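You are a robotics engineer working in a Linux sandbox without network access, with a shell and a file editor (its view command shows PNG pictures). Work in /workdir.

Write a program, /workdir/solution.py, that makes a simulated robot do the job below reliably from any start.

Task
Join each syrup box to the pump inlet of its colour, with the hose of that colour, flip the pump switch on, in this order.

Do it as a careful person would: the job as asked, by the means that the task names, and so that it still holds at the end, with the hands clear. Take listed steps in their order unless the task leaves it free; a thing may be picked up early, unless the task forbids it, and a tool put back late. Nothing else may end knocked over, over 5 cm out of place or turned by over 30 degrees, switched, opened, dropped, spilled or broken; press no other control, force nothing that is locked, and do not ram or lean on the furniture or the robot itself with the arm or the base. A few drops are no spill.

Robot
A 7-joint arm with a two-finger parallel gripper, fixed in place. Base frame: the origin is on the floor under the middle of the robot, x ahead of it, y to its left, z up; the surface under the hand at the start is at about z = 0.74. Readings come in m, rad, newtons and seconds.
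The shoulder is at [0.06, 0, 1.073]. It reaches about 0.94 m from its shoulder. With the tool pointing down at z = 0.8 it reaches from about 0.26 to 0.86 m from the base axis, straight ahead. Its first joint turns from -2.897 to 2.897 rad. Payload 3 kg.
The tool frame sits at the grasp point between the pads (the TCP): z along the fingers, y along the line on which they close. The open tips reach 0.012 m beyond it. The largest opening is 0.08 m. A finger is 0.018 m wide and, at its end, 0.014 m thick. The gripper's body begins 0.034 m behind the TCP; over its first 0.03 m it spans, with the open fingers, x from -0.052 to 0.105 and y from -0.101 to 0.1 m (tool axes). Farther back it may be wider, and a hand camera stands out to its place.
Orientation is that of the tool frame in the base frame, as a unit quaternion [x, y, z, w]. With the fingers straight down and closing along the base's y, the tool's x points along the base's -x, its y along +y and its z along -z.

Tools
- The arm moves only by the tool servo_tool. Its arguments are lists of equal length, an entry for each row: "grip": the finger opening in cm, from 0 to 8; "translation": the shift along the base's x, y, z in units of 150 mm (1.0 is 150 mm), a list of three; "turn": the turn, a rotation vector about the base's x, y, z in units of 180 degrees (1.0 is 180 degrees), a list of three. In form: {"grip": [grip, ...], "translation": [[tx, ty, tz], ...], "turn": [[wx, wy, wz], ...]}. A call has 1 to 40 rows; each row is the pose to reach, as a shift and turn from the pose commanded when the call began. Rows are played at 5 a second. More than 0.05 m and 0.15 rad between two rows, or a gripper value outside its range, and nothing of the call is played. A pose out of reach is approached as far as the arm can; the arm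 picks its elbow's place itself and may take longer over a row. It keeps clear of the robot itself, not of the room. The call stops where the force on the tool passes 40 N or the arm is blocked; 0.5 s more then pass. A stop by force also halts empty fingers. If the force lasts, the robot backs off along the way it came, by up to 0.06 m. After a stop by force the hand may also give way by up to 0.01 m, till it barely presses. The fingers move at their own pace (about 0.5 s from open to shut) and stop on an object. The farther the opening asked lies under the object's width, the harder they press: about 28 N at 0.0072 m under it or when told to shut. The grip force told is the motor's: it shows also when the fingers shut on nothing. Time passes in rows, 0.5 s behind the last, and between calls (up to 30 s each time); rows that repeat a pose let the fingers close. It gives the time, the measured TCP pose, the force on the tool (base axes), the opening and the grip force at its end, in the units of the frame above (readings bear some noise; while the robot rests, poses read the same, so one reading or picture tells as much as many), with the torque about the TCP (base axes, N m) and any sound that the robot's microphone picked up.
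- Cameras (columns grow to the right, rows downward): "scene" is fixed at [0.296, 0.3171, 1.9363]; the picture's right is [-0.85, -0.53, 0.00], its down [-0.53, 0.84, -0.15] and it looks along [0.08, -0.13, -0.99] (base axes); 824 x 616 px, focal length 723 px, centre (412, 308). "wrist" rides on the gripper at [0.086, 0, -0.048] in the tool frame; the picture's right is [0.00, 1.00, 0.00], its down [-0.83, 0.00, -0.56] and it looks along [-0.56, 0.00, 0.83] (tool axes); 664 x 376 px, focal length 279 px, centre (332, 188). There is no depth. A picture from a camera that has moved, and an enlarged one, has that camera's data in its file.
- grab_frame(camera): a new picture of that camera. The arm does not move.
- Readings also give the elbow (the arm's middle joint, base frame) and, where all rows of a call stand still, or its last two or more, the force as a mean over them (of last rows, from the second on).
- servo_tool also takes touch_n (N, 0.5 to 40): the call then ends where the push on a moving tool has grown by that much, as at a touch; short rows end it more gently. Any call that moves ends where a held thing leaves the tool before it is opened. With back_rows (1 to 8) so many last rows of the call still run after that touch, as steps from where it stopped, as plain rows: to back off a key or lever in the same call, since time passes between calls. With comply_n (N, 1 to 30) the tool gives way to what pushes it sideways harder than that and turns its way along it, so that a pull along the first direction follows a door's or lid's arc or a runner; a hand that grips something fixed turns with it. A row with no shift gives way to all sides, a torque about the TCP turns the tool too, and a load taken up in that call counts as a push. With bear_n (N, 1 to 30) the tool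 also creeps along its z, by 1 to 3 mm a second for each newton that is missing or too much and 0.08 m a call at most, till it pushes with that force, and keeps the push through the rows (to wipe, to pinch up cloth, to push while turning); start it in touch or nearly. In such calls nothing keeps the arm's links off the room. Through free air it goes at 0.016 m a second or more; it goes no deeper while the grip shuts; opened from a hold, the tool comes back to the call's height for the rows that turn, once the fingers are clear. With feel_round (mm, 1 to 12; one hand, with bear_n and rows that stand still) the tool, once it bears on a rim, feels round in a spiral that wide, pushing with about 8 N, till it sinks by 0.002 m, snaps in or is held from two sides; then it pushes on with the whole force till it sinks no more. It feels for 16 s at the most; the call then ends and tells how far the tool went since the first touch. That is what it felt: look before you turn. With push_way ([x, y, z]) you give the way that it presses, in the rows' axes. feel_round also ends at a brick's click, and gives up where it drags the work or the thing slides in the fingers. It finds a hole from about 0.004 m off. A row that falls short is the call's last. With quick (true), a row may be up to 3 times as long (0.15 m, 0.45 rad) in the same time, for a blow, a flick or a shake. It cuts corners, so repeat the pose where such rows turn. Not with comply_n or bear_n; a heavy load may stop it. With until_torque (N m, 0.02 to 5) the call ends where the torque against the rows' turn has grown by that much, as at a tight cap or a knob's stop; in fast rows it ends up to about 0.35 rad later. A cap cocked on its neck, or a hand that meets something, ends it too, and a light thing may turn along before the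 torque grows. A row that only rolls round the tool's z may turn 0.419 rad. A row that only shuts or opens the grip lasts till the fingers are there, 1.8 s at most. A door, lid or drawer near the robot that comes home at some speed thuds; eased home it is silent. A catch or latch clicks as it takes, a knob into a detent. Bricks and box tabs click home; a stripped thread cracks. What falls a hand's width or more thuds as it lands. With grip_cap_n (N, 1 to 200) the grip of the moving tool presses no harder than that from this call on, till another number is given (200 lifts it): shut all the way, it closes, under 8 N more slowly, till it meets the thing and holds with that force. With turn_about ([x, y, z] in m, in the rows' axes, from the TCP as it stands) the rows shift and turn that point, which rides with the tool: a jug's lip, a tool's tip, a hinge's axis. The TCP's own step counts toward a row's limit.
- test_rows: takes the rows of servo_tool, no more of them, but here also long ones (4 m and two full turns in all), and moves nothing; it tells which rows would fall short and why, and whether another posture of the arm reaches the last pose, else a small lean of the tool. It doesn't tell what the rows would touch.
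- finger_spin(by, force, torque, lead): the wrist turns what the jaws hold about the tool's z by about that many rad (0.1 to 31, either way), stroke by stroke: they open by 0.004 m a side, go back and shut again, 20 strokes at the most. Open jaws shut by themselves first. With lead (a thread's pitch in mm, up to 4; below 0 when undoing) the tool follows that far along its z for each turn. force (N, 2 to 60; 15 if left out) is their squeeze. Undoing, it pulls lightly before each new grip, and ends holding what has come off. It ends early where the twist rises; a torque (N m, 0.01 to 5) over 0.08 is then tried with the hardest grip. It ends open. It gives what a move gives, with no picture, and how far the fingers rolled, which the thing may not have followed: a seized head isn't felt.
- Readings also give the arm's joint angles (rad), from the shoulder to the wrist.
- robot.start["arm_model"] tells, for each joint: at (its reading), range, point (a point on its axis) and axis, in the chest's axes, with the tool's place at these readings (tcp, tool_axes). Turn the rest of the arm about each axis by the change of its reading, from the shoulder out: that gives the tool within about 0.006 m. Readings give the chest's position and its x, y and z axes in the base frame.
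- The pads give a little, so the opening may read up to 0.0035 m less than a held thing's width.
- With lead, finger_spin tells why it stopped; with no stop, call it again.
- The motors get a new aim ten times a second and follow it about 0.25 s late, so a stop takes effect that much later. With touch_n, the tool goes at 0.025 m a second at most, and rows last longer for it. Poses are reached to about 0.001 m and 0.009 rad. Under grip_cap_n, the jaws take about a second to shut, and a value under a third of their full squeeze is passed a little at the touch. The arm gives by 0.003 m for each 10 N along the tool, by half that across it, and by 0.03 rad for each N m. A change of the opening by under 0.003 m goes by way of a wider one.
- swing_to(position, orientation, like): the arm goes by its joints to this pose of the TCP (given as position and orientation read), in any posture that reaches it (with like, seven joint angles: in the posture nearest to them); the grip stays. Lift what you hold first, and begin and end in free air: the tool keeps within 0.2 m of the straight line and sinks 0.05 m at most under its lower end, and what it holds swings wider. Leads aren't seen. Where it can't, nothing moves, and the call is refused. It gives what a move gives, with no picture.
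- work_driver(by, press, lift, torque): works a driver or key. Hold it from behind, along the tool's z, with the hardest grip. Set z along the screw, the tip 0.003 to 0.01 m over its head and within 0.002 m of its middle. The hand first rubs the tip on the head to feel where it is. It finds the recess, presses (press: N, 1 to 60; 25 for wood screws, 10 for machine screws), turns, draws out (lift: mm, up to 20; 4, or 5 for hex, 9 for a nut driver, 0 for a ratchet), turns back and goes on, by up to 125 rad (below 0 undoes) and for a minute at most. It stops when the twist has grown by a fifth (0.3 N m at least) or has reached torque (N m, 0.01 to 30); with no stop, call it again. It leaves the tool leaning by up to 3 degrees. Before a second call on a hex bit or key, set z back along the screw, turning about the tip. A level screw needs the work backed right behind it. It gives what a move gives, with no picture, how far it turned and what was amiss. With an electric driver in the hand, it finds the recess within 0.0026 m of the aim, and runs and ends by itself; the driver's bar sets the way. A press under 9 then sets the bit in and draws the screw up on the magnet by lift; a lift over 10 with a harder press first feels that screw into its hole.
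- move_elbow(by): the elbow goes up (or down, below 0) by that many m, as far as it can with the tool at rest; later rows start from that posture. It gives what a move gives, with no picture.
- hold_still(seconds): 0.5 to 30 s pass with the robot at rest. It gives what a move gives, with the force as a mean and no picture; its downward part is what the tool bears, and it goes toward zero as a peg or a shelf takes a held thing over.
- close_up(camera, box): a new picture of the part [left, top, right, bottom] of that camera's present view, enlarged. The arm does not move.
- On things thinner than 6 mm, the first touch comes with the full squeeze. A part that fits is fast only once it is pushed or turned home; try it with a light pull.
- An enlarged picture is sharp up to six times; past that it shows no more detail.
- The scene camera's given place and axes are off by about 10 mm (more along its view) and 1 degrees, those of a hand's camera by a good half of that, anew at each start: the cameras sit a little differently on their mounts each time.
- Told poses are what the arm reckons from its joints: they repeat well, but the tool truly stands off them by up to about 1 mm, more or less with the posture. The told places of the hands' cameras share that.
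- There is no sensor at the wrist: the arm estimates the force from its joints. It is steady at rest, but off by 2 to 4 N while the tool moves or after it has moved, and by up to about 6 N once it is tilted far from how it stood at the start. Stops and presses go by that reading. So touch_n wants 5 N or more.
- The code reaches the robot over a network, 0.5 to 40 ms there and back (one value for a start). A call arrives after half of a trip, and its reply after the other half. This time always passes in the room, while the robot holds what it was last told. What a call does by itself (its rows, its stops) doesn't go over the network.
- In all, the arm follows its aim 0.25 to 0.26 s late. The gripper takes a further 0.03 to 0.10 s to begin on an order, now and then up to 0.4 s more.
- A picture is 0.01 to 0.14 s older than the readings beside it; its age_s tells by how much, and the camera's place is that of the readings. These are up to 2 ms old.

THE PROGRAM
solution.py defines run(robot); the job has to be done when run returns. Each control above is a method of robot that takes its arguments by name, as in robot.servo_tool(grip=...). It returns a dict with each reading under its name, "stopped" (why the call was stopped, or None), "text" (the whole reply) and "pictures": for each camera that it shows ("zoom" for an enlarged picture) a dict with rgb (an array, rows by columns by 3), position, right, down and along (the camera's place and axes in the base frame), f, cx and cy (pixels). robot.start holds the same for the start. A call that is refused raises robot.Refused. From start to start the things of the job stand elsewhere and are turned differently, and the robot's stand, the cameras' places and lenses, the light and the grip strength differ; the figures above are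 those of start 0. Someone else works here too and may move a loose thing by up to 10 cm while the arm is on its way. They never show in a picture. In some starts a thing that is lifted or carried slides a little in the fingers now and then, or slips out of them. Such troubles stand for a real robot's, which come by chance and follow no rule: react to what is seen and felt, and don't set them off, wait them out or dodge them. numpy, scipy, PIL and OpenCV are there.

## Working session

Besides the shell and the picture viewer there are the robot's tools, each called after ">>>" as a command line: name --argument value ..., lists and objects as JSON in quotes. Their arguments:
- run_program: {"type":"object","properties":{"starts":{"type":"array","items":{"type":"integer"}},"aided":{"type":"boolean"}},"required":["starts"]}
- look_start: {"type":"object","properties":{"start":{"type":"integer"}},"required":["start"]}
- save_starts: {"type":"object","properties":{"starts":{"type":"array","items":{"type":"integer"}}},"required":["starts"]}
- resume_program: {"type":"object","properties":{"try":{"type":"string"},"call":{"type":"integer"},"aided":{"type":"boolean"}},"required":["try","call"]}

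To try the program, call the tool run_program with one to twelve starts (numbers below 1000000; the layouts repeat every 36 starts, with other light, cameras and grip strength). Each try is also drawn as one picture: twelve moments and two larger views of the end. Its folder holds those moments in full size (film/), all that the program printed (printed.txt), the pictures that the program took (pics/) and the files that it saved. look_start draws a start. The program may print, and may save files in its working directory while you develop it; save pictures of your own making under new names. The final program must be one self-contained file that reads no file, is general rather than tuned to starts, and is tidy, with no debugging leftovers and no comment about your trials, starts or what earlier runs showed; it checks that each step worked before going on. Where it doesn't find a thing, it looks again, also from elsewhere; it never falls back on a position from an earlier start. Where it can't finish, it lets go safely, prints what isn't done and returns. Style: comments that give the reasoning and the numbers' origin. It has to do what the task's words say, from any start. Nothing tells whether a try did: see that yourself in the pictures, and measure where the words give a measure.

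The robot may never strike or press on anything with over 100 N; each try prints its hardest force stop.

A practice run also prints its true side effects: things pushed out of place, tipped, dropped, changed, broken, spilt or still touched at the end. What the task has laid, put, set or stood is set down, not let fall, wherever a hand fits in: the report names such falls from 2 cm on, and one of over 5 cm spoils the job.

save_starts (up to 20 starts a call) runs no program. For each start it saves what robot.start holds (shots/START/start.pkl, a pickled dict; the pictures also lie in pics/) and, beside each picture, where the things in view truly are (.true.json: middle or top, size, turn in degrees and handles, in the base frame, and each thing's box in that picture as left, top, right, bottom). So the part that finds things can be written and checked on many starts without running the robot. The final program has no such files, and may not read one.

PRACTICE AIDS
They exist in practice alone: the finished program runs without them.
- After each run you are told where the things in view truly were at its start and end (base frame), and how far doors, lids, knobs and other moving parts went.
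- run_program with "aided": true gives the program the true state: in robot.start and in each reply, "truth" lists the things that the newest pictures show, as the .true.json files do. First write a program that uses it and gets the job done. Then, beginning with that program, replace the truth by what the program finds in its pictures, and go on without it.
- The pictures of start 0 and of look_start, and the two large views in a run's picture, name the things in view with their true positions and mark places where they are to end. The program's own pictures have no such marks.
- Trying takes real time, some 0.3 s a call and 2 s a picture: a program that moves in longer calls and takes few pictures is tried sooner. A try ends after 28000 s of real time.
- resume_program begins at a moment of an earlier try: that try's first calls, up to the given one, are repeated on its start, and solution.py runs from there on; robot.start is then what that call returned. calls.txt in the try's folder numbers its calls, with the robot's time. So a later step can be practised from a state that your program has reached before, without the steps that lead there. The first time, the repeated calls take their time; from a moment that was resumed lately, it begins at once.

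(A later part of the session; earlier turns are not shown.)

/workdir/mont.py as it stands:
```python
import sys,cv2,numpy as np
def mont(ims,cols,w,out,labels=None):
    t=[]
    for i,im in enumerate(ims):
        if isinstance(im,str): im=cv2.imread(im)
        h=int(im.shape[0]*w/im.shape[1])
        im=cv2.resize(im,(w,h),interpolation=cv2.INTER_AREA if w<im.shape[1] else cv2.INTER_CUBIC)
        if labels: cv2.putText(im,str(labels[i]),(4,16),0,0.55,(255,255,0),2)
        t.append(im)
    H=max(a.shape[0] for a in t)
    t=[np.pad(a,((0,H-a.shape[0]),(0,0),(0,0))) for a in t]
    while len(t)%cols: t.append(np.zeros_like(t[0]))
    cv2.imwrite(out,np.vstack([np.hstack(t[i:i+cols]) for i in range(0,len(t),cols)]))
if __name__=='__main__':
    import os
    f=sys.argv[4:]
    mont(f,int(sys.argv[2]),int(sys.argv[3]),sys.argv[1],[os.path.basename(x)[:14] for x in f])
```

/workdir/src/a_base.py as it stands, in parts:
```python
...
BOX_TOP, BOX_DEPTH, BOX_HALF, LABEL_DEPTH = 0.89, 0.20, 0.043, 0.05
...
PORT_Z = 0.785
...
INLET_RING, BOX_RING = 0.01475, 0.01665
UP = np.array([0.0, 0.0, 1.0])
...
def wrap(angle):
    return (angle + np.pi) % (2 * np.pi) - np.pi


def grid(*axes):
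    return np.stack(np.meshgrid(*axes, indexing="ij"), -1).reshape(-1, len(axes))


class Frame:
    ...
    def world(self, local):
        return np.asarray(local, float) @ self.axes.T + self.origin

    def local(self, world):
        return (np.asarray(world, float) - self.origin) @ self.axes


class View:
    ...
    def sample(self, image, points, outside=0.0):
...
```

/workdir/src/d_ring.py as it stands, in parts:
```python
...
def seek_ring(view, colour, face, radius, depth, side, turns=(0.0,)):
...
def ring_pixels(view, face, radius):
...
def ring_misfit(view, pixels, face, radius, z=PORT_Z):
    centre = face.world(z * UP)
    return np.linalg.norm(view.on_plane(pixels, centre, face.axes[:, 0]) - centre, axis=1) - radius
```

```bash
cd /workdir; cat > t_lay.py <<'E'
import pickle,json,glob
for f in 'a_base'.split(): exec(open(f'src/{f}.py').read())
rows=pickle.load(open('rows.pkl','rb'))
ims=[]
for s in range(36):
    o,y=rows[s]; y=np.round(y/(np.pi/4))*np.pi/4
    F=Frame(o,y)
    T=json.load(open(f'shots/{s}/pics/000_scene.true.json'))['things']
    P=[(t['name'].split()[0],F.local(t['centre']),np.degrees(wrap(np.radians(t['yaw']+90)-y)),np.linalg.norm(t['centre'][:2])) for t in T if 'plug' in t['name']]
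    near=sorted(P,key=lambda p:-p[1][0])[:4]
    print(s,'%.2f %.2f'%tuple(F.axes.T[:2]@o),' | '.join('%s %d,%d %d'%(n[:2],p[0]*1e3,p[1]*1e3,a) for n,p,a,r in near),'| umin %d rmin %.2f rmax %.2f zmax %.3f'%(min(p[1][0] for p in P)*1e3,min(p[3] for p in P),max(p[3] for p in P),max(p[1][2] for p in P)))
E
python3 t_lay.py
```

```text
0 0.52 0.15 re -30,-27 -80 | bl -61,94 -86 | or -68,-444 -90 | or -70,-88 90 | umin -205 rmin 0.36 rmax 0.74 zmax 0.749
1 0.55 0.08 or 9,-446 -80 | bl -43,31 -89 | bl -52,387 91 | or -53,-96 99 | umin -168 rmin 0.42 rmax 0.69 zmax 0.748
2 0.55 0.10 bl -17,105 -87 | bl -36,461 93 | or -40,-419 -82 | or -58,-65 86 | umin -183 rmin 0.37 rmax 0.76 zmax 0.749
3 0.49 0.30 bl 4,34 -87 | bl -16,389 93 | or -33,-26 84 | or -48,-380 -90 | umin -161 rmin 0.36 rmax 0.84 zmax 0.748
4 0.62 -0.20 or -30,-434 -89 | or -35,-79 91 | bl -37,111 -105 | ye -88,10 86 | umin -209 rmin 0.44 rmax 0.87 zmax 0.748
5 0.57 0.16 bl -33,31 -83 | or -49,-107 88 | or -59,-463 -92 | bl -69,386 96 | umin -205 rmin 0.37 rmax 0.74 zmax 0.748
6 0.57 0.20 or -56,-42 86 | bl -60,70 -85 | or -78,-397 -94 | bl -91,425 95 | umin -195 rmin 0.42 rmax 0.79 zmax 0.748
7 0.63 0.25 or -37,-456 -83 | bl -38,30 -88 | bl -51,386 91 | or -79,-103 96 | umin -212 rmin 0.44 rmax 0.86 zmax 0.748
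8 0.74 0.09 or -48,-22 85 | bl -58,413 83 | or -79,-376 -95 | bl -94,59 -96 | umin -215 rmin 0.55 rmax 0.85 zmax 0.748
9 0.62 0.14 bl -44,393 90 | bl -45,38 -90 | or -45,-398 -86 | or -74,-43 94 | umin -208 rmin 0.45 rmax 0.79 zmax 0.748
10 0.52 0.19 or -32,4 86 | bl -42,384 81 | or -55,-350 -94 | re -66,493 83 | umin -193 rmin 0.39 rmax 0.82 zmax 0.749
11 0.55 0.10 or -9,-52 86 | or -31,-408 -93 | bl -33,38 -88 | bl -45,395 91 | umin -187 rmin 0.40 rmax 0.71 zmax 0.748
12 0.60 0.16 or -5,-459 -88 | or -15,-103 91 | bl -29,39 -88 | bl -43,395 91 | umin -172 rmin 0.47 rmax 0.79 zmax 0.748
13 0.66 0.16 or -9,-411 -88 | or -20,-55 91 | re -86,106 -89 | re -91,462 90 | umin -185 rmin 0.52 rmax 0.84 zmax 0.748
14 0.61 0.21 or -28,-387 -85 | or -42,-32 91 | bl -49,391 89 | bl -54,36 -91 | umin -192 rmin 0.45 rmax 0.82 zmax 0.748
15 0.52 0.20 or 6,-444 -80 | or -55,-94 99 | bl -77,359 77 | re -78,58 93 | umin -204 rmin 0.35 rmax 0.81 zmax 0.749
16 0.57 0.25 bl -27,15 -81 | or -68,-448 -89 | or -75,-92 90 | bl -82,367 99 | umin -203 rmin 0.41 rmax 0.82 zmax 0.748
17 0.57 0.15 re -8,456 72 | or -26,-97 81 | bl -33,338 83 | bl -67,-16 -95 | umin -210 rmin 0.38 rmax 0.83 zmax 0.748
18 0.52 0.24 or -21,-449 -85 | or -51,-95 95 | bl -70,453 86 | bl -86,101 -87 | umin -192 rmin 0.39 rmax 0.83 zmax 0.749
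19 0.57 0.11 or -8,-467 -82 | bl -29,-16 -84 | or -57,-114 98 | bl -64,338 96 | umin -207 rmin 0.36 rmax 0.68 zmax 0.748
20 0.57 0.16 or -31,-460 -87 | or -48,-104 93 | bl -51,0 -87 | bl -71,355 95 | umin -203 rmin 0.39 rmax 0.72 zmax 0.748
21 0.62 0.13 or 45,-428 -74 | bl -23,442 90 | bl -24,86 -90 | or -50,-85 106 | umin -210 rmin 0.43 rmax 0.83 zmax 0.749
22 0.64 0.08 or -41,-40 88 | or -52,-395 -92 | bl -55,69 -87 | bl -72,425 93 | umin -220 rmin 0.44 rmax 0.76 zmax 0.753
23 0.51 0.20 or -26,-98 95 | re -60,-31 -85 | bl -73,445 -98 | ye -97,-66 93 | umin -193 rmin 0.34 rmax 0.78 zmax 0.748
24 0.67 0.14 re -28,143 -87 | bl -35,40 -82 | re -47,498 93 | or -74,-367 -89 | umin -168 rmin 0.52 rmax 0.89 zmax 0.749
25 0.66 0.16 or -24,-126 86 | bl -42,-12 -85 | or -45,-481 -93 | bl -64,343 90 | umin -178 rmin 0.49 rmax 0.81 zmax 0.748
26 0.67 0.11 or 62,-464 -72 | bl -27,21 -85 | or -44,-125 108 | bl -57,376 95 | umin -191 rmin 0.51 rmax 0.81 zmax 0.748
27 0.61 0.16 bl -9,-2 -82 | or -26,-70 88 | or -38,-426 -91 | bl -51,351 96 | umin -193 rmin 0.45 rmax 0.75 zmax 0.748
28 0.62 0.20 re -25,134 -76 | or -45,-66 85 | or -73,-421 -95 | bl -75,395 85 | umin -179 rmin 0.46 rmax 0.85 zmax 0.748
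29 0.52 0.16 or 50,-456 -76 | or -32,-110 103 | bl -37,78 -85 | bl -71,433 95 | umin -174 rmin 0.35 rmax 0.74 zmax 0.752
30 0.54 0.09 bl 1,60 -86 | or -14,-367 -84 | bl -17,416 93 | or -48,-13 96 | umin -177 rmin 0.37 rmax 0.73 zmax 0.748
31 0.67 0.15 or -51,-441 -85 | bl -55,44 -86 | or -79,-86 95 | bl -80,400 94 | umin -211 rmin 0.51 rmax 0.81 zmax 0.748
32 0.58 0.11 re -35,98 -89 | re -43,454 90 | or -68,-442 -89 | or -75,-86 90 | umin -214 rmin 0.42 rmax 0.78 zmax 0.748
33 0.49 0.26 or -22,-26 86 | or -42,-382 -93 | bl -60,363 88 | bl -60,5 -90 | umin -160 rmin 0.40 rmax 0.80 zmax 0.748
34 0.54 0.26 or -67,-441 -86 | bl -74,2 -86 | or -94,-86 94 | bl -95,354 94 | umin -220 rmin 0.39 rmax 0.81 zmax 0.748
35 0.57 0.19 or -57,-9 86 | bl -67,102 -89 | bl -72,458 90 | or -77,-365 -93 | umin -184 rmin 0.40 rmax 0.82 zmax 0.748
```

```bash
cd /workdir; cat > src/c_arm.py <<'E'
SHOULDER = np.array([0.06, 0.0, 1.073])


def attitude(yaw, tilt, roll=0.0):
    return turn(UP, yaw) @ turn((1, 0, 0), roll) @ turn((0, -1, 0), tilt) @ np.diag([-1.0, 1.0, -1.0])


def pose_at(position, yaw, tilt, roll=0.0):
    return np.array([*position, yaw, tilt, roll], float)


def pose_of(position, axes):
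    yaw, roll, pitch = Rotation.from_matrix(axes @ np.diag([-1.0, 1.0, -1.0])).as_euler("ZXY")
    return pose_at(position, yaw, -pitch, roll)


def shifted(pose, shift):
    return pose + np.r_[shift, 0, 0, 0]


def unwound(pose):
    pose = pose.copy()
    middle = np.arctan2(pose[1], pose[0] - SHOULDER[0]) + np.radians(45)
    pose[3] = middle + wrap(pose[3] - middle)
    return pose


def between(start, goal, metres, radians):
    start, goal = unwound(start), unwound(goal)
    change = goal - start
    count = max(np.linalg.norm(change[:3]) / metres, abs(change[3:]).sum() / radians, 1)
    return [start + change * f for f in np.linspace(0, 1, int(np.ceil(count)) + 1)[1:]]


class Joints:
    def __init__(self, start):
        model = start["arm_model"]
        chest, axes = np.array(start["chest position"]), np.array(start["chest axes"]).T
        self.zero = np.array(model["at"])
        self.low, self.high = np.array(model["range"]).T
        self.low[3] += 0.3
        self.axes = np.array(model["axis"]) @ axes.T
        self.axes /= np.linalg.norm(self.axes, axis=1, keepdims=True)
        self.points = np.array(model["point"]) @ axes.T + chest
        self.tcp = axes @ model["tcp"] + chest
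        self.tool = axes @ np.array(model["tool_axes"]).T

    def forward(self, angles):
        turns = Rotation.from_rotvec(self.axes * (angles - self.zero)[:, None]).as_matrix()
        rotation, shift = np.eye(3), np.zeros(3)
        axes, points = [], []
        for step, axis, point in zip(turns, self.axes, self.points):
            axes.append(rotation @ axis)
            points.append(rotation @ point + shift)
            shift = shift + rotation @ (point - step @ point)
            rotation = rotation @ step
        tcp = rotation @ self.tcp + shift
        return tcp, rotation @ self.tool, np.c_[np.cross(axes, tcp - np.array(points)), axes].T

    def solve(self, pose, like, liking, turn_weight=1e5):
        goal, angles = attitude(*pose[3:]), like.copy()
        scale = np.array([1e6] * 3 + [turn_weight] * 3)
        for _ in range(50):
            tcp, tool, jacobian = self.forward(angles)
            error = np.r_[pose[:3] - tcp, Rotation.from_matrix(goal @ tool.T).as_rotvec()]
            over = angles - np.clip(angles, self.low + 0.35, self.high - 0.35)
            step = np.linalg.solve(jacobian.T * scale @ jacobian + np.diag(liking + 30 * (over != 0) + 0.5),
                                   jacobian.T * scale @ error - liking * (angles - like) - 30 * over)
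            angles = angles + step * min(1, 0.4 / abs(step).max())
            if abs(step).max() < 2e-3:
                break
        if np.linalg.norm(error[:3]) > 0.002 or turn_weight * error[3:] @ error[3:] > 40:
            return angles, -1.0
        return angles, np.minimum(angles - self.low, self.high - angles).min()

    def posture(self, poses, present):
        """Joint angles for the first pose from which the others follow, and their margin to the ends."""
        azimuth = np.arctan2(poses[0][1], poses[0][0] - SHOULDER[0])
        roll = azimuth - unwound(poses[0])[3]
        best = (-np.inf, present, -1.0)
        for elbow, wrist in ((0, 0), (0.4, 1.2), (-0.4, -1.2), (-0.5, 2.3), (0.8, -2.0)):
            like = np.array([azimuth - elbow, 0.5, elbow, 2.0, wrist, 0.6, roll - wrist])
            first, margin = self.solve(poses[0], like, np.array([0, 0, 1.0, 0, 0.3, 0, 0]))
            angles = first
            for pose in poses[1:]:
                angles, left = self.solve(pose, angles, np.ones(7))
                margin = min(margin, left)
            score = min(margin, 0.25) - 0.02 * np.linalg.norm(first - present) - 0.05 * first[2] ** 2
            if score > best[0]:
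                best = (score, first, margin)
        return best[1:]


class Arm:
    def __init__(self, robot):
        self.robot, self.reply = robot, robot.start
        self.joints = Joints(robot.start)
        self.aim = self.pose
        self.grip = min(robot.start["gripper_width"], 0.08)
        self.sounds = []

    @property
    def pose(self):
        return pose_of(self.reply["position"], Rotation.from_quat(self.reply["orientation"]).as_matrix())

    @property
    def angles(self):
        return np.array(self.reply["joint angles"])

    @property
    def force(self):
        return np.array(self.reply["wrist_force"])

    @property
    def width(self):
        return self.reply["gripper_width"]

    def rows(self, poses):
        back = attitude(*self.aim[3:]).T
        return dict(grip=[100 * self.grip] * len(poses),
                    translation=[((p[:3] - self.aim[:3]) / 0.15).tolist() for p in poses],
                    turn=[(Rotation.from_matrix(attitude(*p[3:]) @ back).as_rotvec() / np.pi).tolist()
                          for p in poses])

    def note(self, reply, goal):
        self.reply = reply
        if reply.get("heard"):
            self.sounds.append(str(reply["heard"]))
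        arrived = not reply["stopped"] and not any("out of reach" in key for key in reply)
        self.aim = goal if arrived else self.pose
        DBG.arm(self)
        return arrived

    def play(self, poses, **options):
        for k in range(0, len(poses), 20):
            part = poses[k:k + 20]
            if not self.note(self.robot.servo_tool(**self.rows(part), **options), part[-1]):
                return False
        return True

    def move(self, *goals, speed=0.12, grip=None, **options):
        if grip is not None:
            self.grip = grip
        poses = []
        for start, goal in zip((self.aim,) + goals, goals):
            poses += between(start, goal, speed / 5, 0.14)
        return self.play(poses, **options)

    def set_grip(self, opening):
        self.grip = opening
        self.play([self.aim])

    def swing(self, route, then=()):
        start = self.angles
        goal, margin = self.joints.posture([route[-1], *then], start)
        DBG.log('swing', len(route), np.round(goal, 2), 'margin %.2f' % margin)
        for k, pose in enumerate(route, 1):
            like = start + (goal - start) * k / len(route)
            if k < len(route):
                like, _ = self.joints.solve(pose, like, np.ones(7), turn_weight=10)
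                pose = pose_of(*self.joints.forward(like)[:2])
            reply = self.robot.swing_to(position=pose[:3].tolist(), like=like.tolist(),
                                        orientation=Rotation.from_matrix(attitude(*pose[3:])).as_quat().tolist())
            if not self.note(reply, pose):
                return False
        return True


E
rm src/c_kin.py
cat > src/dbg.py <<'E'
import pickle as _pk
class DBG:
    n = 0
    verbose = True
    @staticmethod
    def arm(a):
        l = a.reply
        if DBG.verbose:
            p = a.pose
            DBG.log('  t%.1f' % l['t'], np.round(p[:3], 4).tolist(), np.round(np.degrees(p[3:]), 1).tolist(), 'F', l['wrist_force'], 'w', l['gripper_width'], 'q', np.round(l['joint angles'], 1).tolist(), (l['stopped'] or '')[:75], l.get('heard', ''), l.get('the tool went since the first touch', ''), *[v for k, v in l.items() if 'out of reach' in k])
    @staticmethod
    def log(*a):
        with open('log.txt', 'a') as f: print(*a, file=f)
    @staticmethod
    def save(name, obj):
        _pk.dump(obj, open('d%03d_%s.pkl' % (DBG.n, name), 'wb')); DBG.n += 1


E
cat > e7.py <<'E'
def run(robot):
    arm=Arm(robot); rad=np.radians
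    pump=Frame((0.5756,0.1997),0); mount=np.r_[0.0011,0.0013,-0.0011,rad([0.04,0.56,-0.1])]; white=np.array([165,152,130.])
    tilt=rad(29)
    plug=Frame((0.416,0.171),rad(83))
    def at(F,u,z,v=0,t=tilt): return pose_at(F.world([u,v,z]),F.yaw,t)
    def go(p,then=()): arm.swing(between(arm.aim,p,0.12,0.6),then)
    arm.set_grip(0.03)
    arm.swing([at(plug,-0.013,0.85)],[at(plug,-0.013,0.755)])
    arm.move(at(plug,-0.013,0.765),speed=0.1)
    arm.move(at(plug,-0.013,0.75),speed=0.01,touch_n=6)
    z=arm.pose[2]+0.0007; dz=z-0.748
    arm.move(at(plug,-0.013,z)); arm.set_grip(0)
    robot.close_up(camera='wrist',box=[249,282,415,376])
    arm.move(at(plug,-0.013,0.84),speed=0.1)
    def measure(c,F):
        V=View(robot.grab_frame(camera='wrist')['pictures']['wrist'],white,mount)
        sc,B=seek_ring(V,c,F,BOX_RING,(-.03,.04),(-.03,.03),rad([-10,0,10]))
        px=ring_pixels(V,B,BOX_RING)
        R=least_squares(lambda p:1000*ring_misfit(V,px,Frame(p[:2],p[2]),BOX_RING),[*B.origin[:2],B.yaw],loss='soft_l1',f_scale=0.2,x_scale=1e-3)
        DBG.log('box',c,sc,len(px),pump.local([*R.x[:2],0]),np.degrees(R.x[2]))
    for name,port in (('inlet',Frame(pump.world([0,-0.1,0]),0)),('green',Frame(pump.world([-0.0249,-0.3581,0]),rad(-11.4))),('red',Frame(pump.world([-0.0103,0.3473,0]),rad(31.1)))):
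        DBG.log(name)
        if name!='inlet': go(shifted(arm.aim,[-0.05,0,0]))
        go(at(port,-0.09,0.84),[at(port,-0.02,0.793)])
        if name!='inlet': measure(name,port)
        arm.move(at(port,-0.045,PORT_Z+dz),speed=0.06)
        for i in range(16):
            arm.play([at(port,-0.039+0.002*i,PORT_Z+dz)])
            if arm.reply.get('heard') or arm.force@port.axes[:,0]<-24: break
        robot.close_up(camera='wrist',box=[249,282,415,376])
        p=arm.pose; arm.move(p)
        arm.move(shifted(p,-0.03*port.axes[:,0]),speed=0.02)
        arm.move(at(port,-0.09,0.84))
        if name!='inlet': measure(name,port)
E
cat src/a_base.py src/b_row.py src/c_arm.py src/d_ring.py src/dbg.py e7.py > solution.py
```

```text
(no output)
```

>>> run_program --starts '[6]'

```text
start 6: the program ran to its end; ended at 71 s after 68 calls; force stops 0; side effects: sy green hose a is still touched; picture: runs/012_start6/film.png
truly, at the start (base frame, m): brown hose middle [0.401, 0.485, 0.744]; brown hose plug middle [0.41, 0.665, 0.748], turned 1.0 degrees; brown hose plug middle [0.42, 0.309, 0.748], turned -178.0 degrees; orange hose middle [0.499, -0.019, 0.744]; orange hose plug middle [0.514, 0.158, 0.748], turned -4.0 degrees; orange hose plug middle [0.492, -0.197, 0.748], turned 176.0 degrees; red hose middle [0.41, 0.42, 0.751]; red hose plug middle [0.422, 0.597, 0.748], turned -1.0 degrees; red hose plug middle [0.414, 0.242, 0.748], turned -180.0 degrees; green hose middle [0.392, -0.006, 0.744]; green hose plug middle [0.416, 0.171, 0.748], turned -7.0 degrees; green hose plug middle [0.375, -0.183, 0.748], turned 173.0 degrees; blue hose middle [0.491, 0.448, 0.744]; blue hose plug middle [0.479, 0.626, 0.748], turned 5.0 degrees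; blue hose plug middle [0.51, 0.271, 0.748], turned -175.0 degrees; yellow hose middle [0.446, 0.001, 0.744]
truly, at the end (base frame, m): brown hose middle [0.401, 0.485, 0.744]; brown hose plug middle [0.41, 0.665, 0.748], turned 1.0 degrees; brown hose plug middle [0.42, 0.309, 0.748], turned -178.0 degrees; orange hose middle [0.499, -0.019, 0.744]; orange hose plug middle [0.514, 0.158, 0.748], turned -4.0 degrees; orange hose plug middle [0.492, -0.197, 0.748], turned 176.0 degrees; red hose middle [0.41, 0.42, 0.751]; red hose plug middle [0.422, 0.597, 0.748], turned -1.0 degrees; red hose plug middle [0.414, 0.242, 0.748], turned -180.0 degrees; green hose middle [0.367, 0.467, 0.733]; green hose plug middle [0.499, 0.506, 0.832], turned -59.0 degrees; green hose plug middle [0.295, 0.461, 0.57], turned 128.0 degrees; blue hose middle [0.491, 0.448, 0.744]; blue hose plug middle [0.479, 0.626, 0.748], turned 5.0 degrees; blue hose plug middle [0.51, 0.271, 0.748], turned -175.0 degrees; yellow hose middle [0.446, 0.001, 0.744]
```

```bash
cd /workdir; cut -c1-200 $(ls -d runs/* | tail -1)/log.txt | sed 's/, /,/g'
```

```text
  t1.0 [0.4212,0.0789,1.1615] [-0.0,-0.0,0.0] F [-0.1,0.1,0.1] w 0.0301 q [0.2,-0.6,0.1,2.4,0.0,1.3,0.2]   
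swing 1 [ 0.39  0.02  0.    2.74  1.34  0.45 -2.31] margin 0.30
  t5.1 [0.4141,0.1581,0.8501] [82.8,28.9,-0.2] F [-0.5,1.4,-1.9] w 0.0301 q [0.4,0.0,0.0,2.7,1.3,0.4,-2.3]   
  t6.7 [0.4143,0.1583,0.7653] [82.9,29.0,-0.1] F [0.0,1.0,-1.1] w 0.0301 q [0.4,0.3,0.0,2.6,1.7,0.4,-2.7]   
  t8.7 [0.4145,0.1581,0.7553] [82.8,28.9,-0.1] F [-0.8,0.9,-0.6] w 0.0301 q [0.4,0.4,0.0,2.6,1.7,0.4,-2.8] stopped in row 7: the force on the tool changed by as much as was asked; th  
  t9.4 [0.4146,0.1582,0.7553] [83.4,28.9,-0.1] F [-1.2,0.8,-0.5] w 0.0301 q [0.4,0.4,0.0,2.6,1.7,0.4,-2.8]   
  t10.4 [0.4147,0.1582,0.756] [83.3,29.3,0.1] F [-0.6,0.4,-0.9] w 0.0149 q [0.4,0.4,0.0,2.6,1.7,0.4,-2.7]   
  t12.0 [0.4137,0.1581,0.8399] [83.4,29.3,0.3] F [0.6,0.7,-1.7] w 0.0149 q [0.4,0.1,0.0,2.7,1.4,0.4,-2.4]   
inlet
swing 3 [ 1.26  0.39 -0.8   2.44  2.52  0.03 -1.95] margin 0.34
  t13.3 [0.4381,0.1385,0.84] [55.6,28.6,0.9] F [-0.6,0.2,-0.2] w 0.0149 q [0.6,0.1,-0.2,2.7,1.8,0.3,-2.3]   
  t14.6 [0.462,0.1191,0.8399] [27.9,27.1,0.8] F [-0.4,0.9,-0.5] w 0.0149 q [1.0,0.2,-0.5,2.6,2.2,0.1,-2.2]   
  t15.9 [0.4853,0.0997,0.8398] [-0.1,29.0,-0.1] F [-1.8,-0.1,-0.6] w 0.0149 q [1.3,0.4,-0.8,2.5,2.5,0.0,-1.9]   
  t17.6 [0.5304,0.0999,0.7923] [-0.0,28.8,0.0] F [-0.9,-0.2,0.0] w 0.0149 q [1.1,0.6,-0.7,2.3,2.4,0.1,-1.8]   
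  t18.4 [0.5364,0.1,0.7936] [-0.0,28.8,0.0] F [-1.2,-0.4,0.1] w 0.0149 q [1.1,0.6,-0.7,2.3,2.4,0.1,-1.7]   
  t19.1 [0.5383,0.0999,0.7937] [-0.0,28.8,-0.1] F [-1.4,0.5,-0.5] w 0.0149 q [1.1,0.6,-0.7,2.3,2.4,0.1,-1.7]   
  t19.9 [0.5401,0.1002,0.7933] [-0.0,28.7,-0.1] F [-3.3,0.4,-1.1] w 0.0149 q [1.1,0.6,-0.7,2.3,2.3,0.1,-1.7]   
  t20.6 [0.5412,0.1,0.7931] [-0.0,28.7,0.0] F [-5.5,0.9,-0.4] w 0.0149 q [1.1,0.6,-0.7,2.3,2.3,0.1,-1.7]   
  t21.4 [0.5444,0.0998,0.7933] [-0.0,28.7,0.0] F [-4.7,1.0,-1.3] w 0.0149 q [1.1,0.6,-0.7,2.3,2.3,0.1,-1.7]   
  t22.1 [0.5449,0.0999,0.7933] [-0.0,28.7,-0.1] F [-6.3,0.4,-1.1] w 0.0149 q [1.1,0.6,-0.6,2.3,2.3,0.1,-1.7]   
  t22.9 [0.546,0.0996,0.7932] [0.1,28.6,-0.1] F [-11.1,0.8,-0.4] w 0.0149 q [1.1,0.6,-0.6,2.3,2.3,0.1,-1.7]   
  t23.6 [0.547,0.1001,0.7933] [-0.0,28.6,-0.1] F [-13.6,0.2,0.0] w 0.0149 q [1.1,0.6,-0.6,2.3,2.3,0.1,-1.7]   
  t24.3 [0.5501,0.1002,0.7934] [-0.0,28.6,-0.1] F [-10.5,0.9,-0.2] w 0.0149 q [1.1,0.6,-0.6,2.3,2.3,0.1,-1.7]  snap 
  t25.1 [0.5501,0.1002,0.7933] [-0.0,28.8,0.0] F [-2.2,0.2,-0.5] w 0.0149 q [1.1,0.6,-0.6,2.3,2.3,0.1,-1.7]   
  t27.3 [0.52,0.1001,0.7933] [-0.0,28.8,0.0] F [-1.0,-0.9,0.4] w 0.0149 q [1.1,0.6,-0.7,2.3,2.4,0.1,-1.8]  pop 
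  t28.4 [0.4857,0.0993,0.8403] [-0.0,28.8,0.0] F [-0.9,0.1,0.1] w 0.0149 q [1.3,0.4,-0.8,2.5,2.4,0.0,-1.9]   
green
swing 1 [ 1.65  0.42 -1.09  2.61  2.52  0.1  -1.82] margin 0.34
  t29.8 [0.4354,0.0999,0.8401] [-0.1,29.0,-0.2] F [-1.0,0.3,-0.1] w 0.0149 q [1.7,0.4,-1.1,2.6,2.5,0.1,-1.8]   
swing 3 [-0.06  0.2  -0.16  2.49  2.54  0.07 -2.54] margin 0.33
  t31.4 [0.4444,0.0192,0.8402] [-3.7,26.0,0.9] F [-0.2,-1.3,-0.6] w 0.0149 q [1.2,0.3,-0.9,2.6,2.5,0.1,-2.0]   
  t33.2 [0.4538,-0.0601,0.8397] [-7.1,26.9,1.3] F [-0.7,0.7,0.5] w 0.0149 q [0.6,0.2,-0.6,2.6,2.5,0.1,-2.3]   
  t34.9 [0.463,-0.1408,0.8401] [-11.3,28.8,0.2] F [-0.5,-0.5,-0.7] w 0.0149 q [-0.1,0.2,-0.2,2.5,2.5,0.1,-2.5]   
box green 1.0687746 37 [-0.02521874 -0.35780793  0.        ] -15.39749780976123
  t36.8 [0.5063,-0.1494,0.7929] [-11.4,29.0,-0.1] F [-1.0,0.2,0.6] w 0.0149 q [-0.0,0.4,-0.2,2.3,2.6,0.1,-2.5]   
  t37.6 [0.5117,-0.1508,0.7927] [-11.4,29.0,-0.1] F [-1.1,0.0,-1.1] w 0.0149 q [-0.0,0.4,-0.2,2.3,2.5,0.1,-2.5]   
  t38.3 [0.514,-0.1506,0.7928] [-11.4,29.0,-0.1] F [-1.4,0.1,-0.2] w 0.0149 q [-0.0,0.4,-0.2,2.3,2.5,0.1,-2.5]   
  t39.1 [0.5162,-0.1515,0.793] [-11.4,29.0,-0.1] F [-3.0,0.6,0.2] w 0.0149 q [-0.0,0.4,-0.2,2.3,2.5,0.1,-2.5]   
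  t39.8 [0.5175,-0.1516,0.793] [-11.4,28.9,-0.1] F [-4.1,1.5,0.3] w 0.0149 q [-0.0,0.4,-0.2,2.3,2.5,0.1,-2.5]   
  t40.6 [0.5194,-0.152,0.7931] [-11.4,29.0,-0.1] F [-4.0,1.7,-0.3] w 0.0149 q [-0.0,0.4,-0.2,2.3,2.5,0.1,-2.5]   
  t41.3 [0.5206,-0.1522,0.7932] [-11.4,28.9,-0.1] F [-4.9,1.6,-0.1] w 0.0149 q [-0.0,0.4,-0.2,2.3,2.5,0.1,-2.5]   
  t42.0 [0.5218,-0.1526,0.7931] [-11.4,28.8,-0.2] F [-8.8,3.4,1.0] w 0.0149 q [-0.0,0.4,-0.2,2.3,2.5,0.1,-2.5]   
  t42.8 [0.5225,-0.1527,0.7931] [-11.4,28.8,-0.2] F [-10.6,3.9,0.3] w 0.0149 q [-0.1,0.4,-0.2,2.3,2.5,0.1,-2.5]   
  t43.7 [0.5252,-0.1534,0.7933] [-11.3,28.8,-0.3] F [-8.6,4.7,-0.7] w 0.0149 q [-0.1,0.5,-0.1,2.3,2.5,0.1,-2.5]   
  t44.4 [0.5268,-0.1534,0.7929] [-11.3,28.8,-0.2] F [-9.4,3.7,-0.4] w 0.0149 q [-0.1,0.5,-0.1,2.2,2.5,0.1,-2.5]  snap 
  t45.2 [0.5269,-0.1534,0.7929] [-11.4,28.8,-0.2] F [-1.7,0.7,-1.2] w 0.0149 q [-0.1,0.5,-0.1,2.3,2.5,0.1,-2.5]   
  t47.4 [0.4973,-0.1471,0.7929] [-11.3,28.9,-0.2] F [-0.5,-0.3,-1.1] w 0.0149 q [-0.0,0.4,-0.2,2.3,2.6,0.1,-2.6]  pop 
  t48.5 [0.463,-0.1406,0.8399] [-11.3,28.9,-0.2] F [-0.8,0.2,0.0] w 0.0149 q [-0.0,0.2,-0.2,2.5,2.5,0.1,-2.5]   
box green 1.0572945 39 [-0.02510591 -0.35825063  0.        ] -15.161609296616875
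red
swing 1 [-0.03  0.11 -0.24  2.63  2.59  0.12 -2.65] margin 0.27
  t49.6 [0.4125,-0.1404,0.8398] [-11.4,28.8,-0.2] F [-0.9,-0.2,-0.3] w 0.0149 q [0.0,0.1,-0.3,2.6,2.6,0.1,-2.6]   
swing 6 [ 1.39  0.67 -0.44  2.07  0.59  0.02 -0.04] margin 0.60
  t50.9 [0.4251,-0.0339,0.84] [-2.8,24.3,3.5] F [0.3,-0.6,-0.8] w 0.0149 q [0.3,0.1,-0.3,2.7,2.4,0.0,-2.3]   
  t52.4 [0.4378,0.0733,0.84] [4.0,20.3,3.0] F [-1.2,-0.3,-1.3] w 0.0149 q [0.7,0.2,-0.3,2.6,2.1,-0.0,-1.8]   
  t54.0 [0.45,0.1803,0.8408] [10.5,21.1,-0.1] F [0.7,-0.8,0.2] w 0.0149 q [0.9,0.3,-0.2,2.5,1.8,-0.1,-1.2]   
  t55.3 [0.4632,0.2873,0.84] [17.0,25.2,-0.3] F [-1.8,-0.4,-0.9] w 0.0149 q [1.1,0.4,-0.2,2.4,1.4,-0.2,-0.8]   
  t56.6 [0.4756,0.3937,0.8408] [24.7,28.2,0.6] F [-1.0,0.7,-1.4] w 0.0149 q [1.3,0.5,-0.4,2.3,1.0,-0.1,-0.4]   
  t57.9 [0.4875,0.5004,0.8398] [31.2,28.8,-0.1] F [-2.4,-0.4,-1.4] w 0.0149 q [1.4,0.7,-0.4,2.1,0.6,0.0,-0.0]   
box red 0.5877712 37 [-0.00924615  0.34751947  0.        ] 30.027498005366333
  t59.8 [0.5262,0.5243,0.7933] [31.2,28.8,-0.1] F [-0.6,-0.2,-1.1] w 0.0149 q [1.3,0.8,-0.4,1.9,0.5,0.0,-0.0]   
  t61.3 [0.5312,0.5268,0.7931] [30.8,28.9,-0.3] F [-3.2,1.8,-1.4] w 0.0149 q [1.3,0.9,-0.4,1.8,0.5,0.0,0.0]   
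  t62.1 [0.5323,0.5272,0.7932] [30.1,29.0,-0.4] F [-7.1,0.2,-1.5] w 0.0149 q [1.3,0.9,-0.4,1.8,0.5,0.0,0.0]   
  t62.8 [0.5333,0.5278,0.7932] [29.6,29.3,-0.3] F [-9.7,-2.7,-0.9] w 0.0149 q [1.3,0.9,-0.4,1.8,0.5,0.1,0.0]   
  t63.6 [0.5337,0.5296,0.793] [29.3,29.4,-0.6] F [-13.7,-3.2,0.9] w 0.0149 q [1.3,0.9,-0.4,1.8,0.5,0.1,0.0]   
  t64.3 [0.5341,0.5301,0.793] [29.2,29.5,-0.7] F [-16.0,-0.8,-1.1] w 0.0149 q [1.3,0.9,-0.4,1.8,0.5,0.1,0.1]   
  t65.0 [0.5351,0.5308,0.7926] [28.8,29.6,-0.8] F [-18.9,-3.5,-0.2] w 0.0149 q [1.3,0.9,-0.4,1.8,0.5,0.1,0.1]   
  t65.8 [0.5356,0.5312,0.7929] [28.3,29.6,-0.8] F [-23.2,-6.6,0.3] w 0.0149 q [1.3,0.9,-0.4,1.8,0.5,0.1,0.1]   
  t66.6 [0.5361,0.532,0.7929] [27.9,29.7,-0.7] F [-24.8,-8.6,-0.9] w 0.0149 q [1.3,0.9,-0.4,1.8,0.5,0.1,0.1]   
  t67.3 [0.5361,0.5321,0.793] [27.9,29.5,-0.9] F [-2.8,3.5,-1.5] w 0.0149 q [1.3,0.9,-0.4,1.8,0.5,0.1,0.1]   
  t69.5 [0.5113,0.5165,0.7923] [27.9,29.4,-0.8] F [-2.1,0.8,-1.0] w 0.0149 q [1.4,0.8,-0.4,1.9,0.6,0.0,0.1]   
  t70.8 [0.4885,0.5003,0.8395] [31.1,29.1,-0.3] F [-1.2,-0.3,-1.2] w 0.0149 q [1.4,0.7,-0.4,2.1,0.5,0.0,0.0]   
box red 0.7448745 37 [-0.01106418  0.34667613  0.        ] 36.00678945479997
```

```bash
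cd /workdir; cat > t_box.py <<'E'
import pickle,json,glob
from mont import mont
for f in 'a_base'.split(): exec(open(f'src/{f}.py').read())
rows=pickle.load(open('rows.pkl','rb'))
ims=[]
for s in range(36):
    o,y=rows[s]; y=np.round(y/(np.pi/4))*np.pi/4
    F=Frame(o,y)
    V=View(pickle.load(open(f'shots/{s}/start.pkl','rb'))['pictures']['scene'])
    u=np.arange(0.25,-0.09,-0.003); v=np.arange(0.55,-0.55,-0.003)
    im=V.sample(V.rgb,F.world(grid(u,v,[BOX_TOP]).reshape(len(u),len(v),3)))
    ims.append(im[...,::-1].copy())
mont(ims,4,367,'tmp/boxes.png',list(range(36)))
E
python3 t_box.py
```

```text
(no output)
```

View /workdir/tmp/boxes.png

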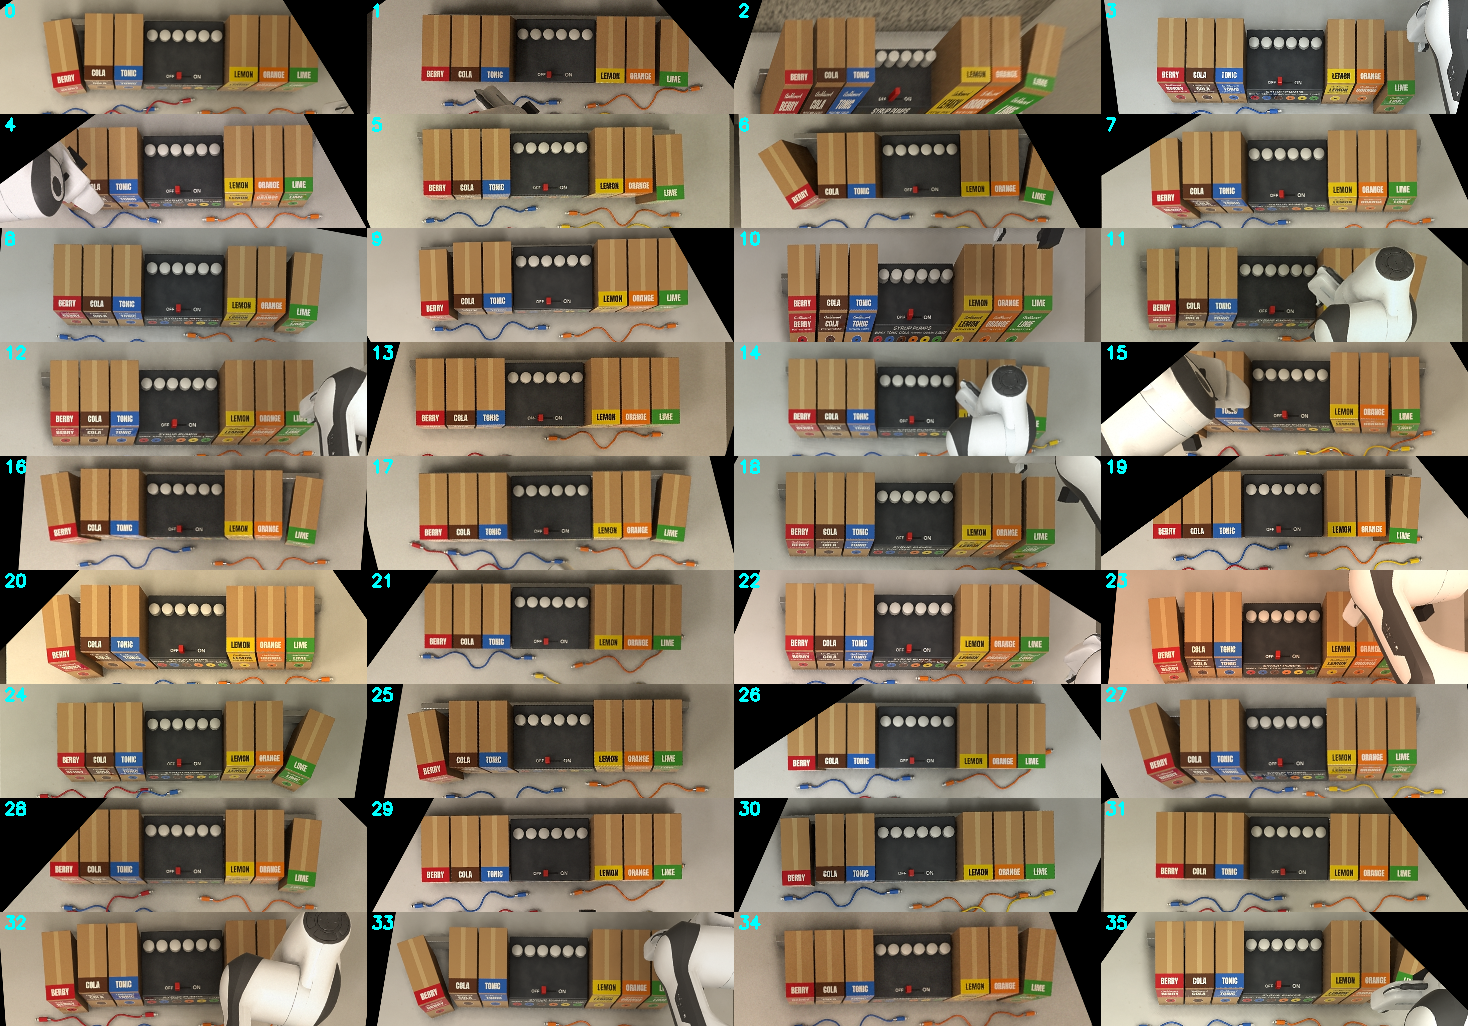

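```bash
cd /workdir; cat > t_map.py <<'E'
import pickle,json,glob
from mont import mont
for f in 'a_base'.split(): exec(open(f'src/{f}.py').read())
ims=[]
for s in (0,4,23,33):
    x,white=pickle.load(open(f'tmp/cal{s}.pkl','rb')); F=Frame(x[6:8],x[8])
    for n,sg in (('left',1),('right',-1)):
        V=View(pickle.load(open(glob.glob(f'runs/009_start{s}/d*_{n}.pkl')[0],'rb'))[0],white,x[:6])
        u=np.arange(0.03,-0.34,-0.001); v=np.arange(0.36,-0.36,-0.001)+sg*0.24
        im=V.sample(V.image,F.world(grid(u,v,[0.748]).reshape(len(u),len(v),3)))
        ims.append(np.clip(im[...,::-1]*190,0,255).astype(np.uint8))
mont(ims,2,720,'tmp/maps.png')
E
python3 t_map.py
```

```text
(no output)
```

View /workdir/tmp/maps.png

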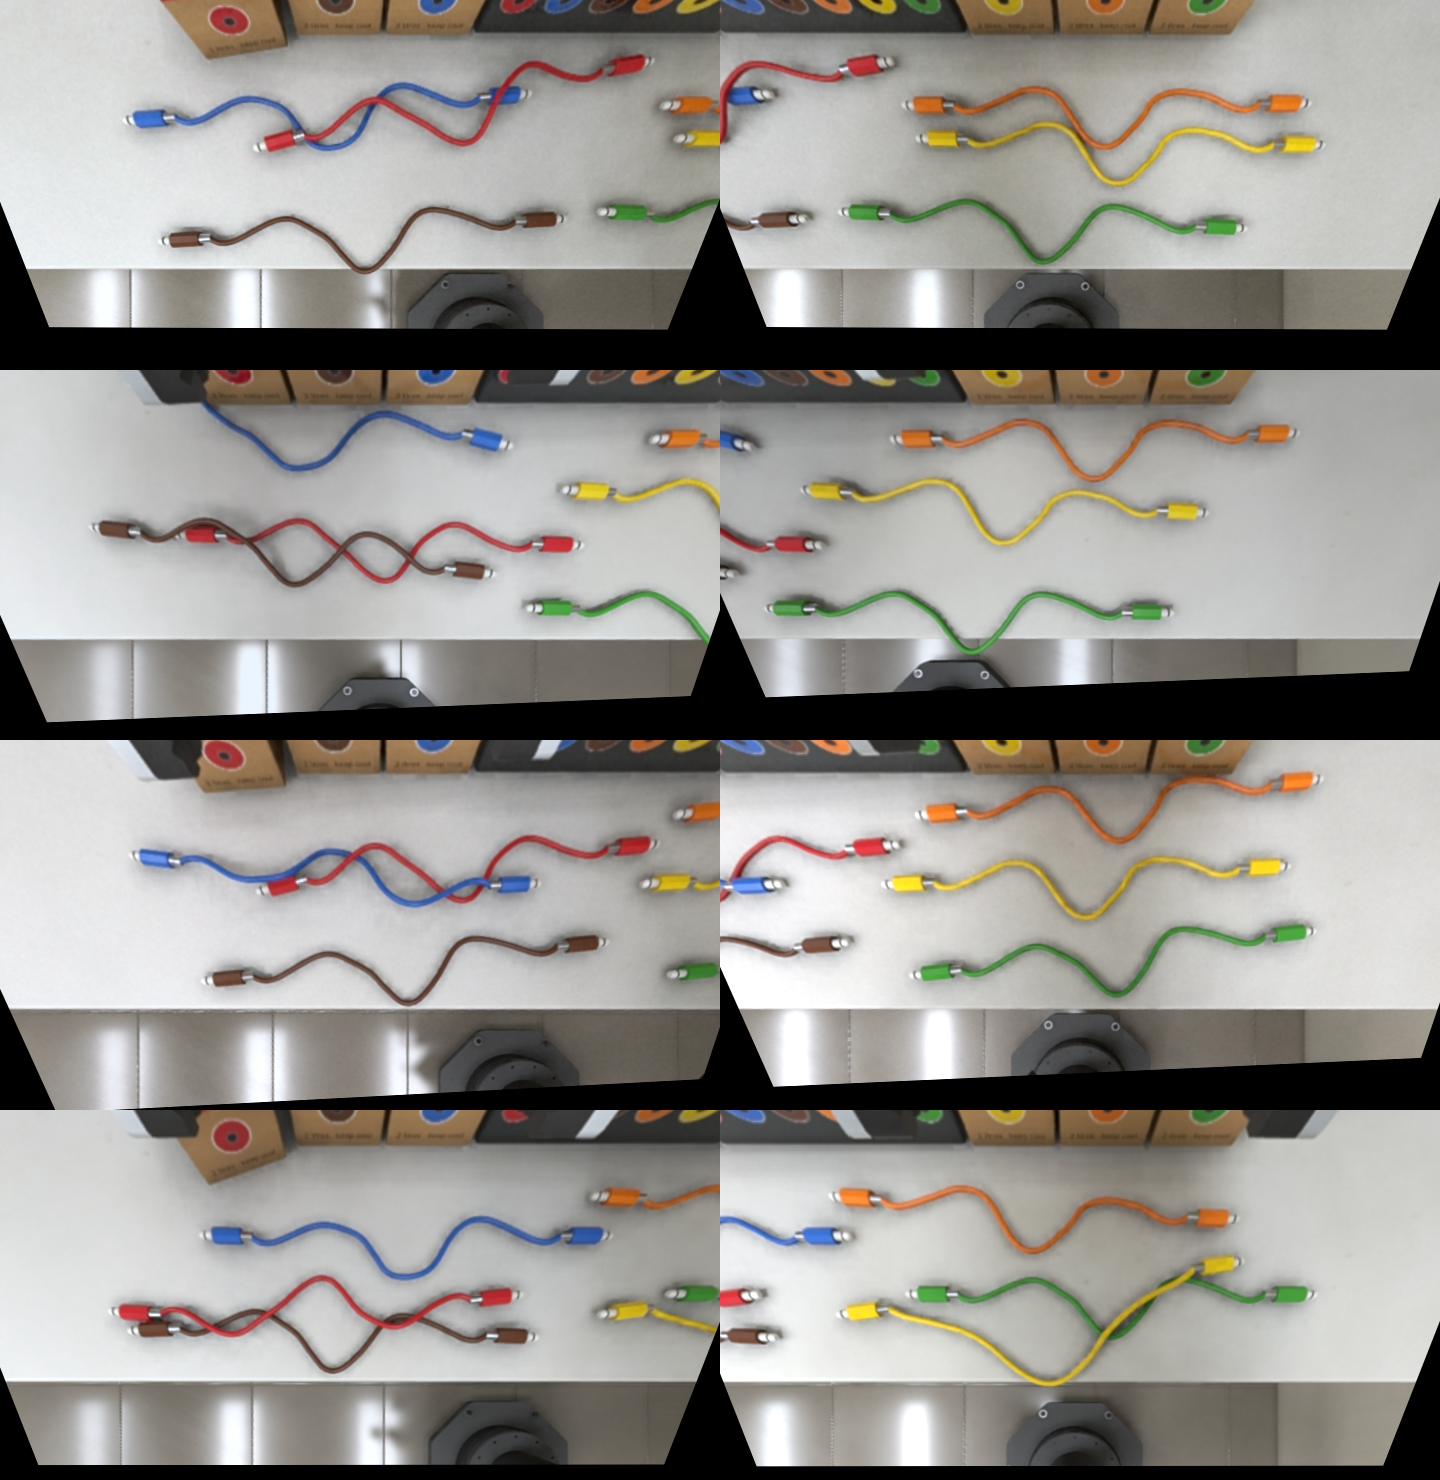

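```bash
cd /workdir; ls runs/012_start6/pics/*.png; python3 mont.py tmp/a.png 3 500 $(ls runs/012_start6/pics/*.png | tail -8 | head -6)
```

```text
runs/012_start6/pics/000_scene.png
runs/012_start6/pics/000_wrist.png
runs/012_start6/pics/009_zoom.png
runs/012_start6/pics/026_zoom.png
runs/012_start6/pics/036_wrist.png
runs/012_start6/pics/050_zoom.png
runs/012_start6/pics/054_wrist.png
runs/012_start6/pics/064_wrist.png
runs/012_start6/pics/076_zoom.png
runs/012_start6/pics/080_wrist.png
```

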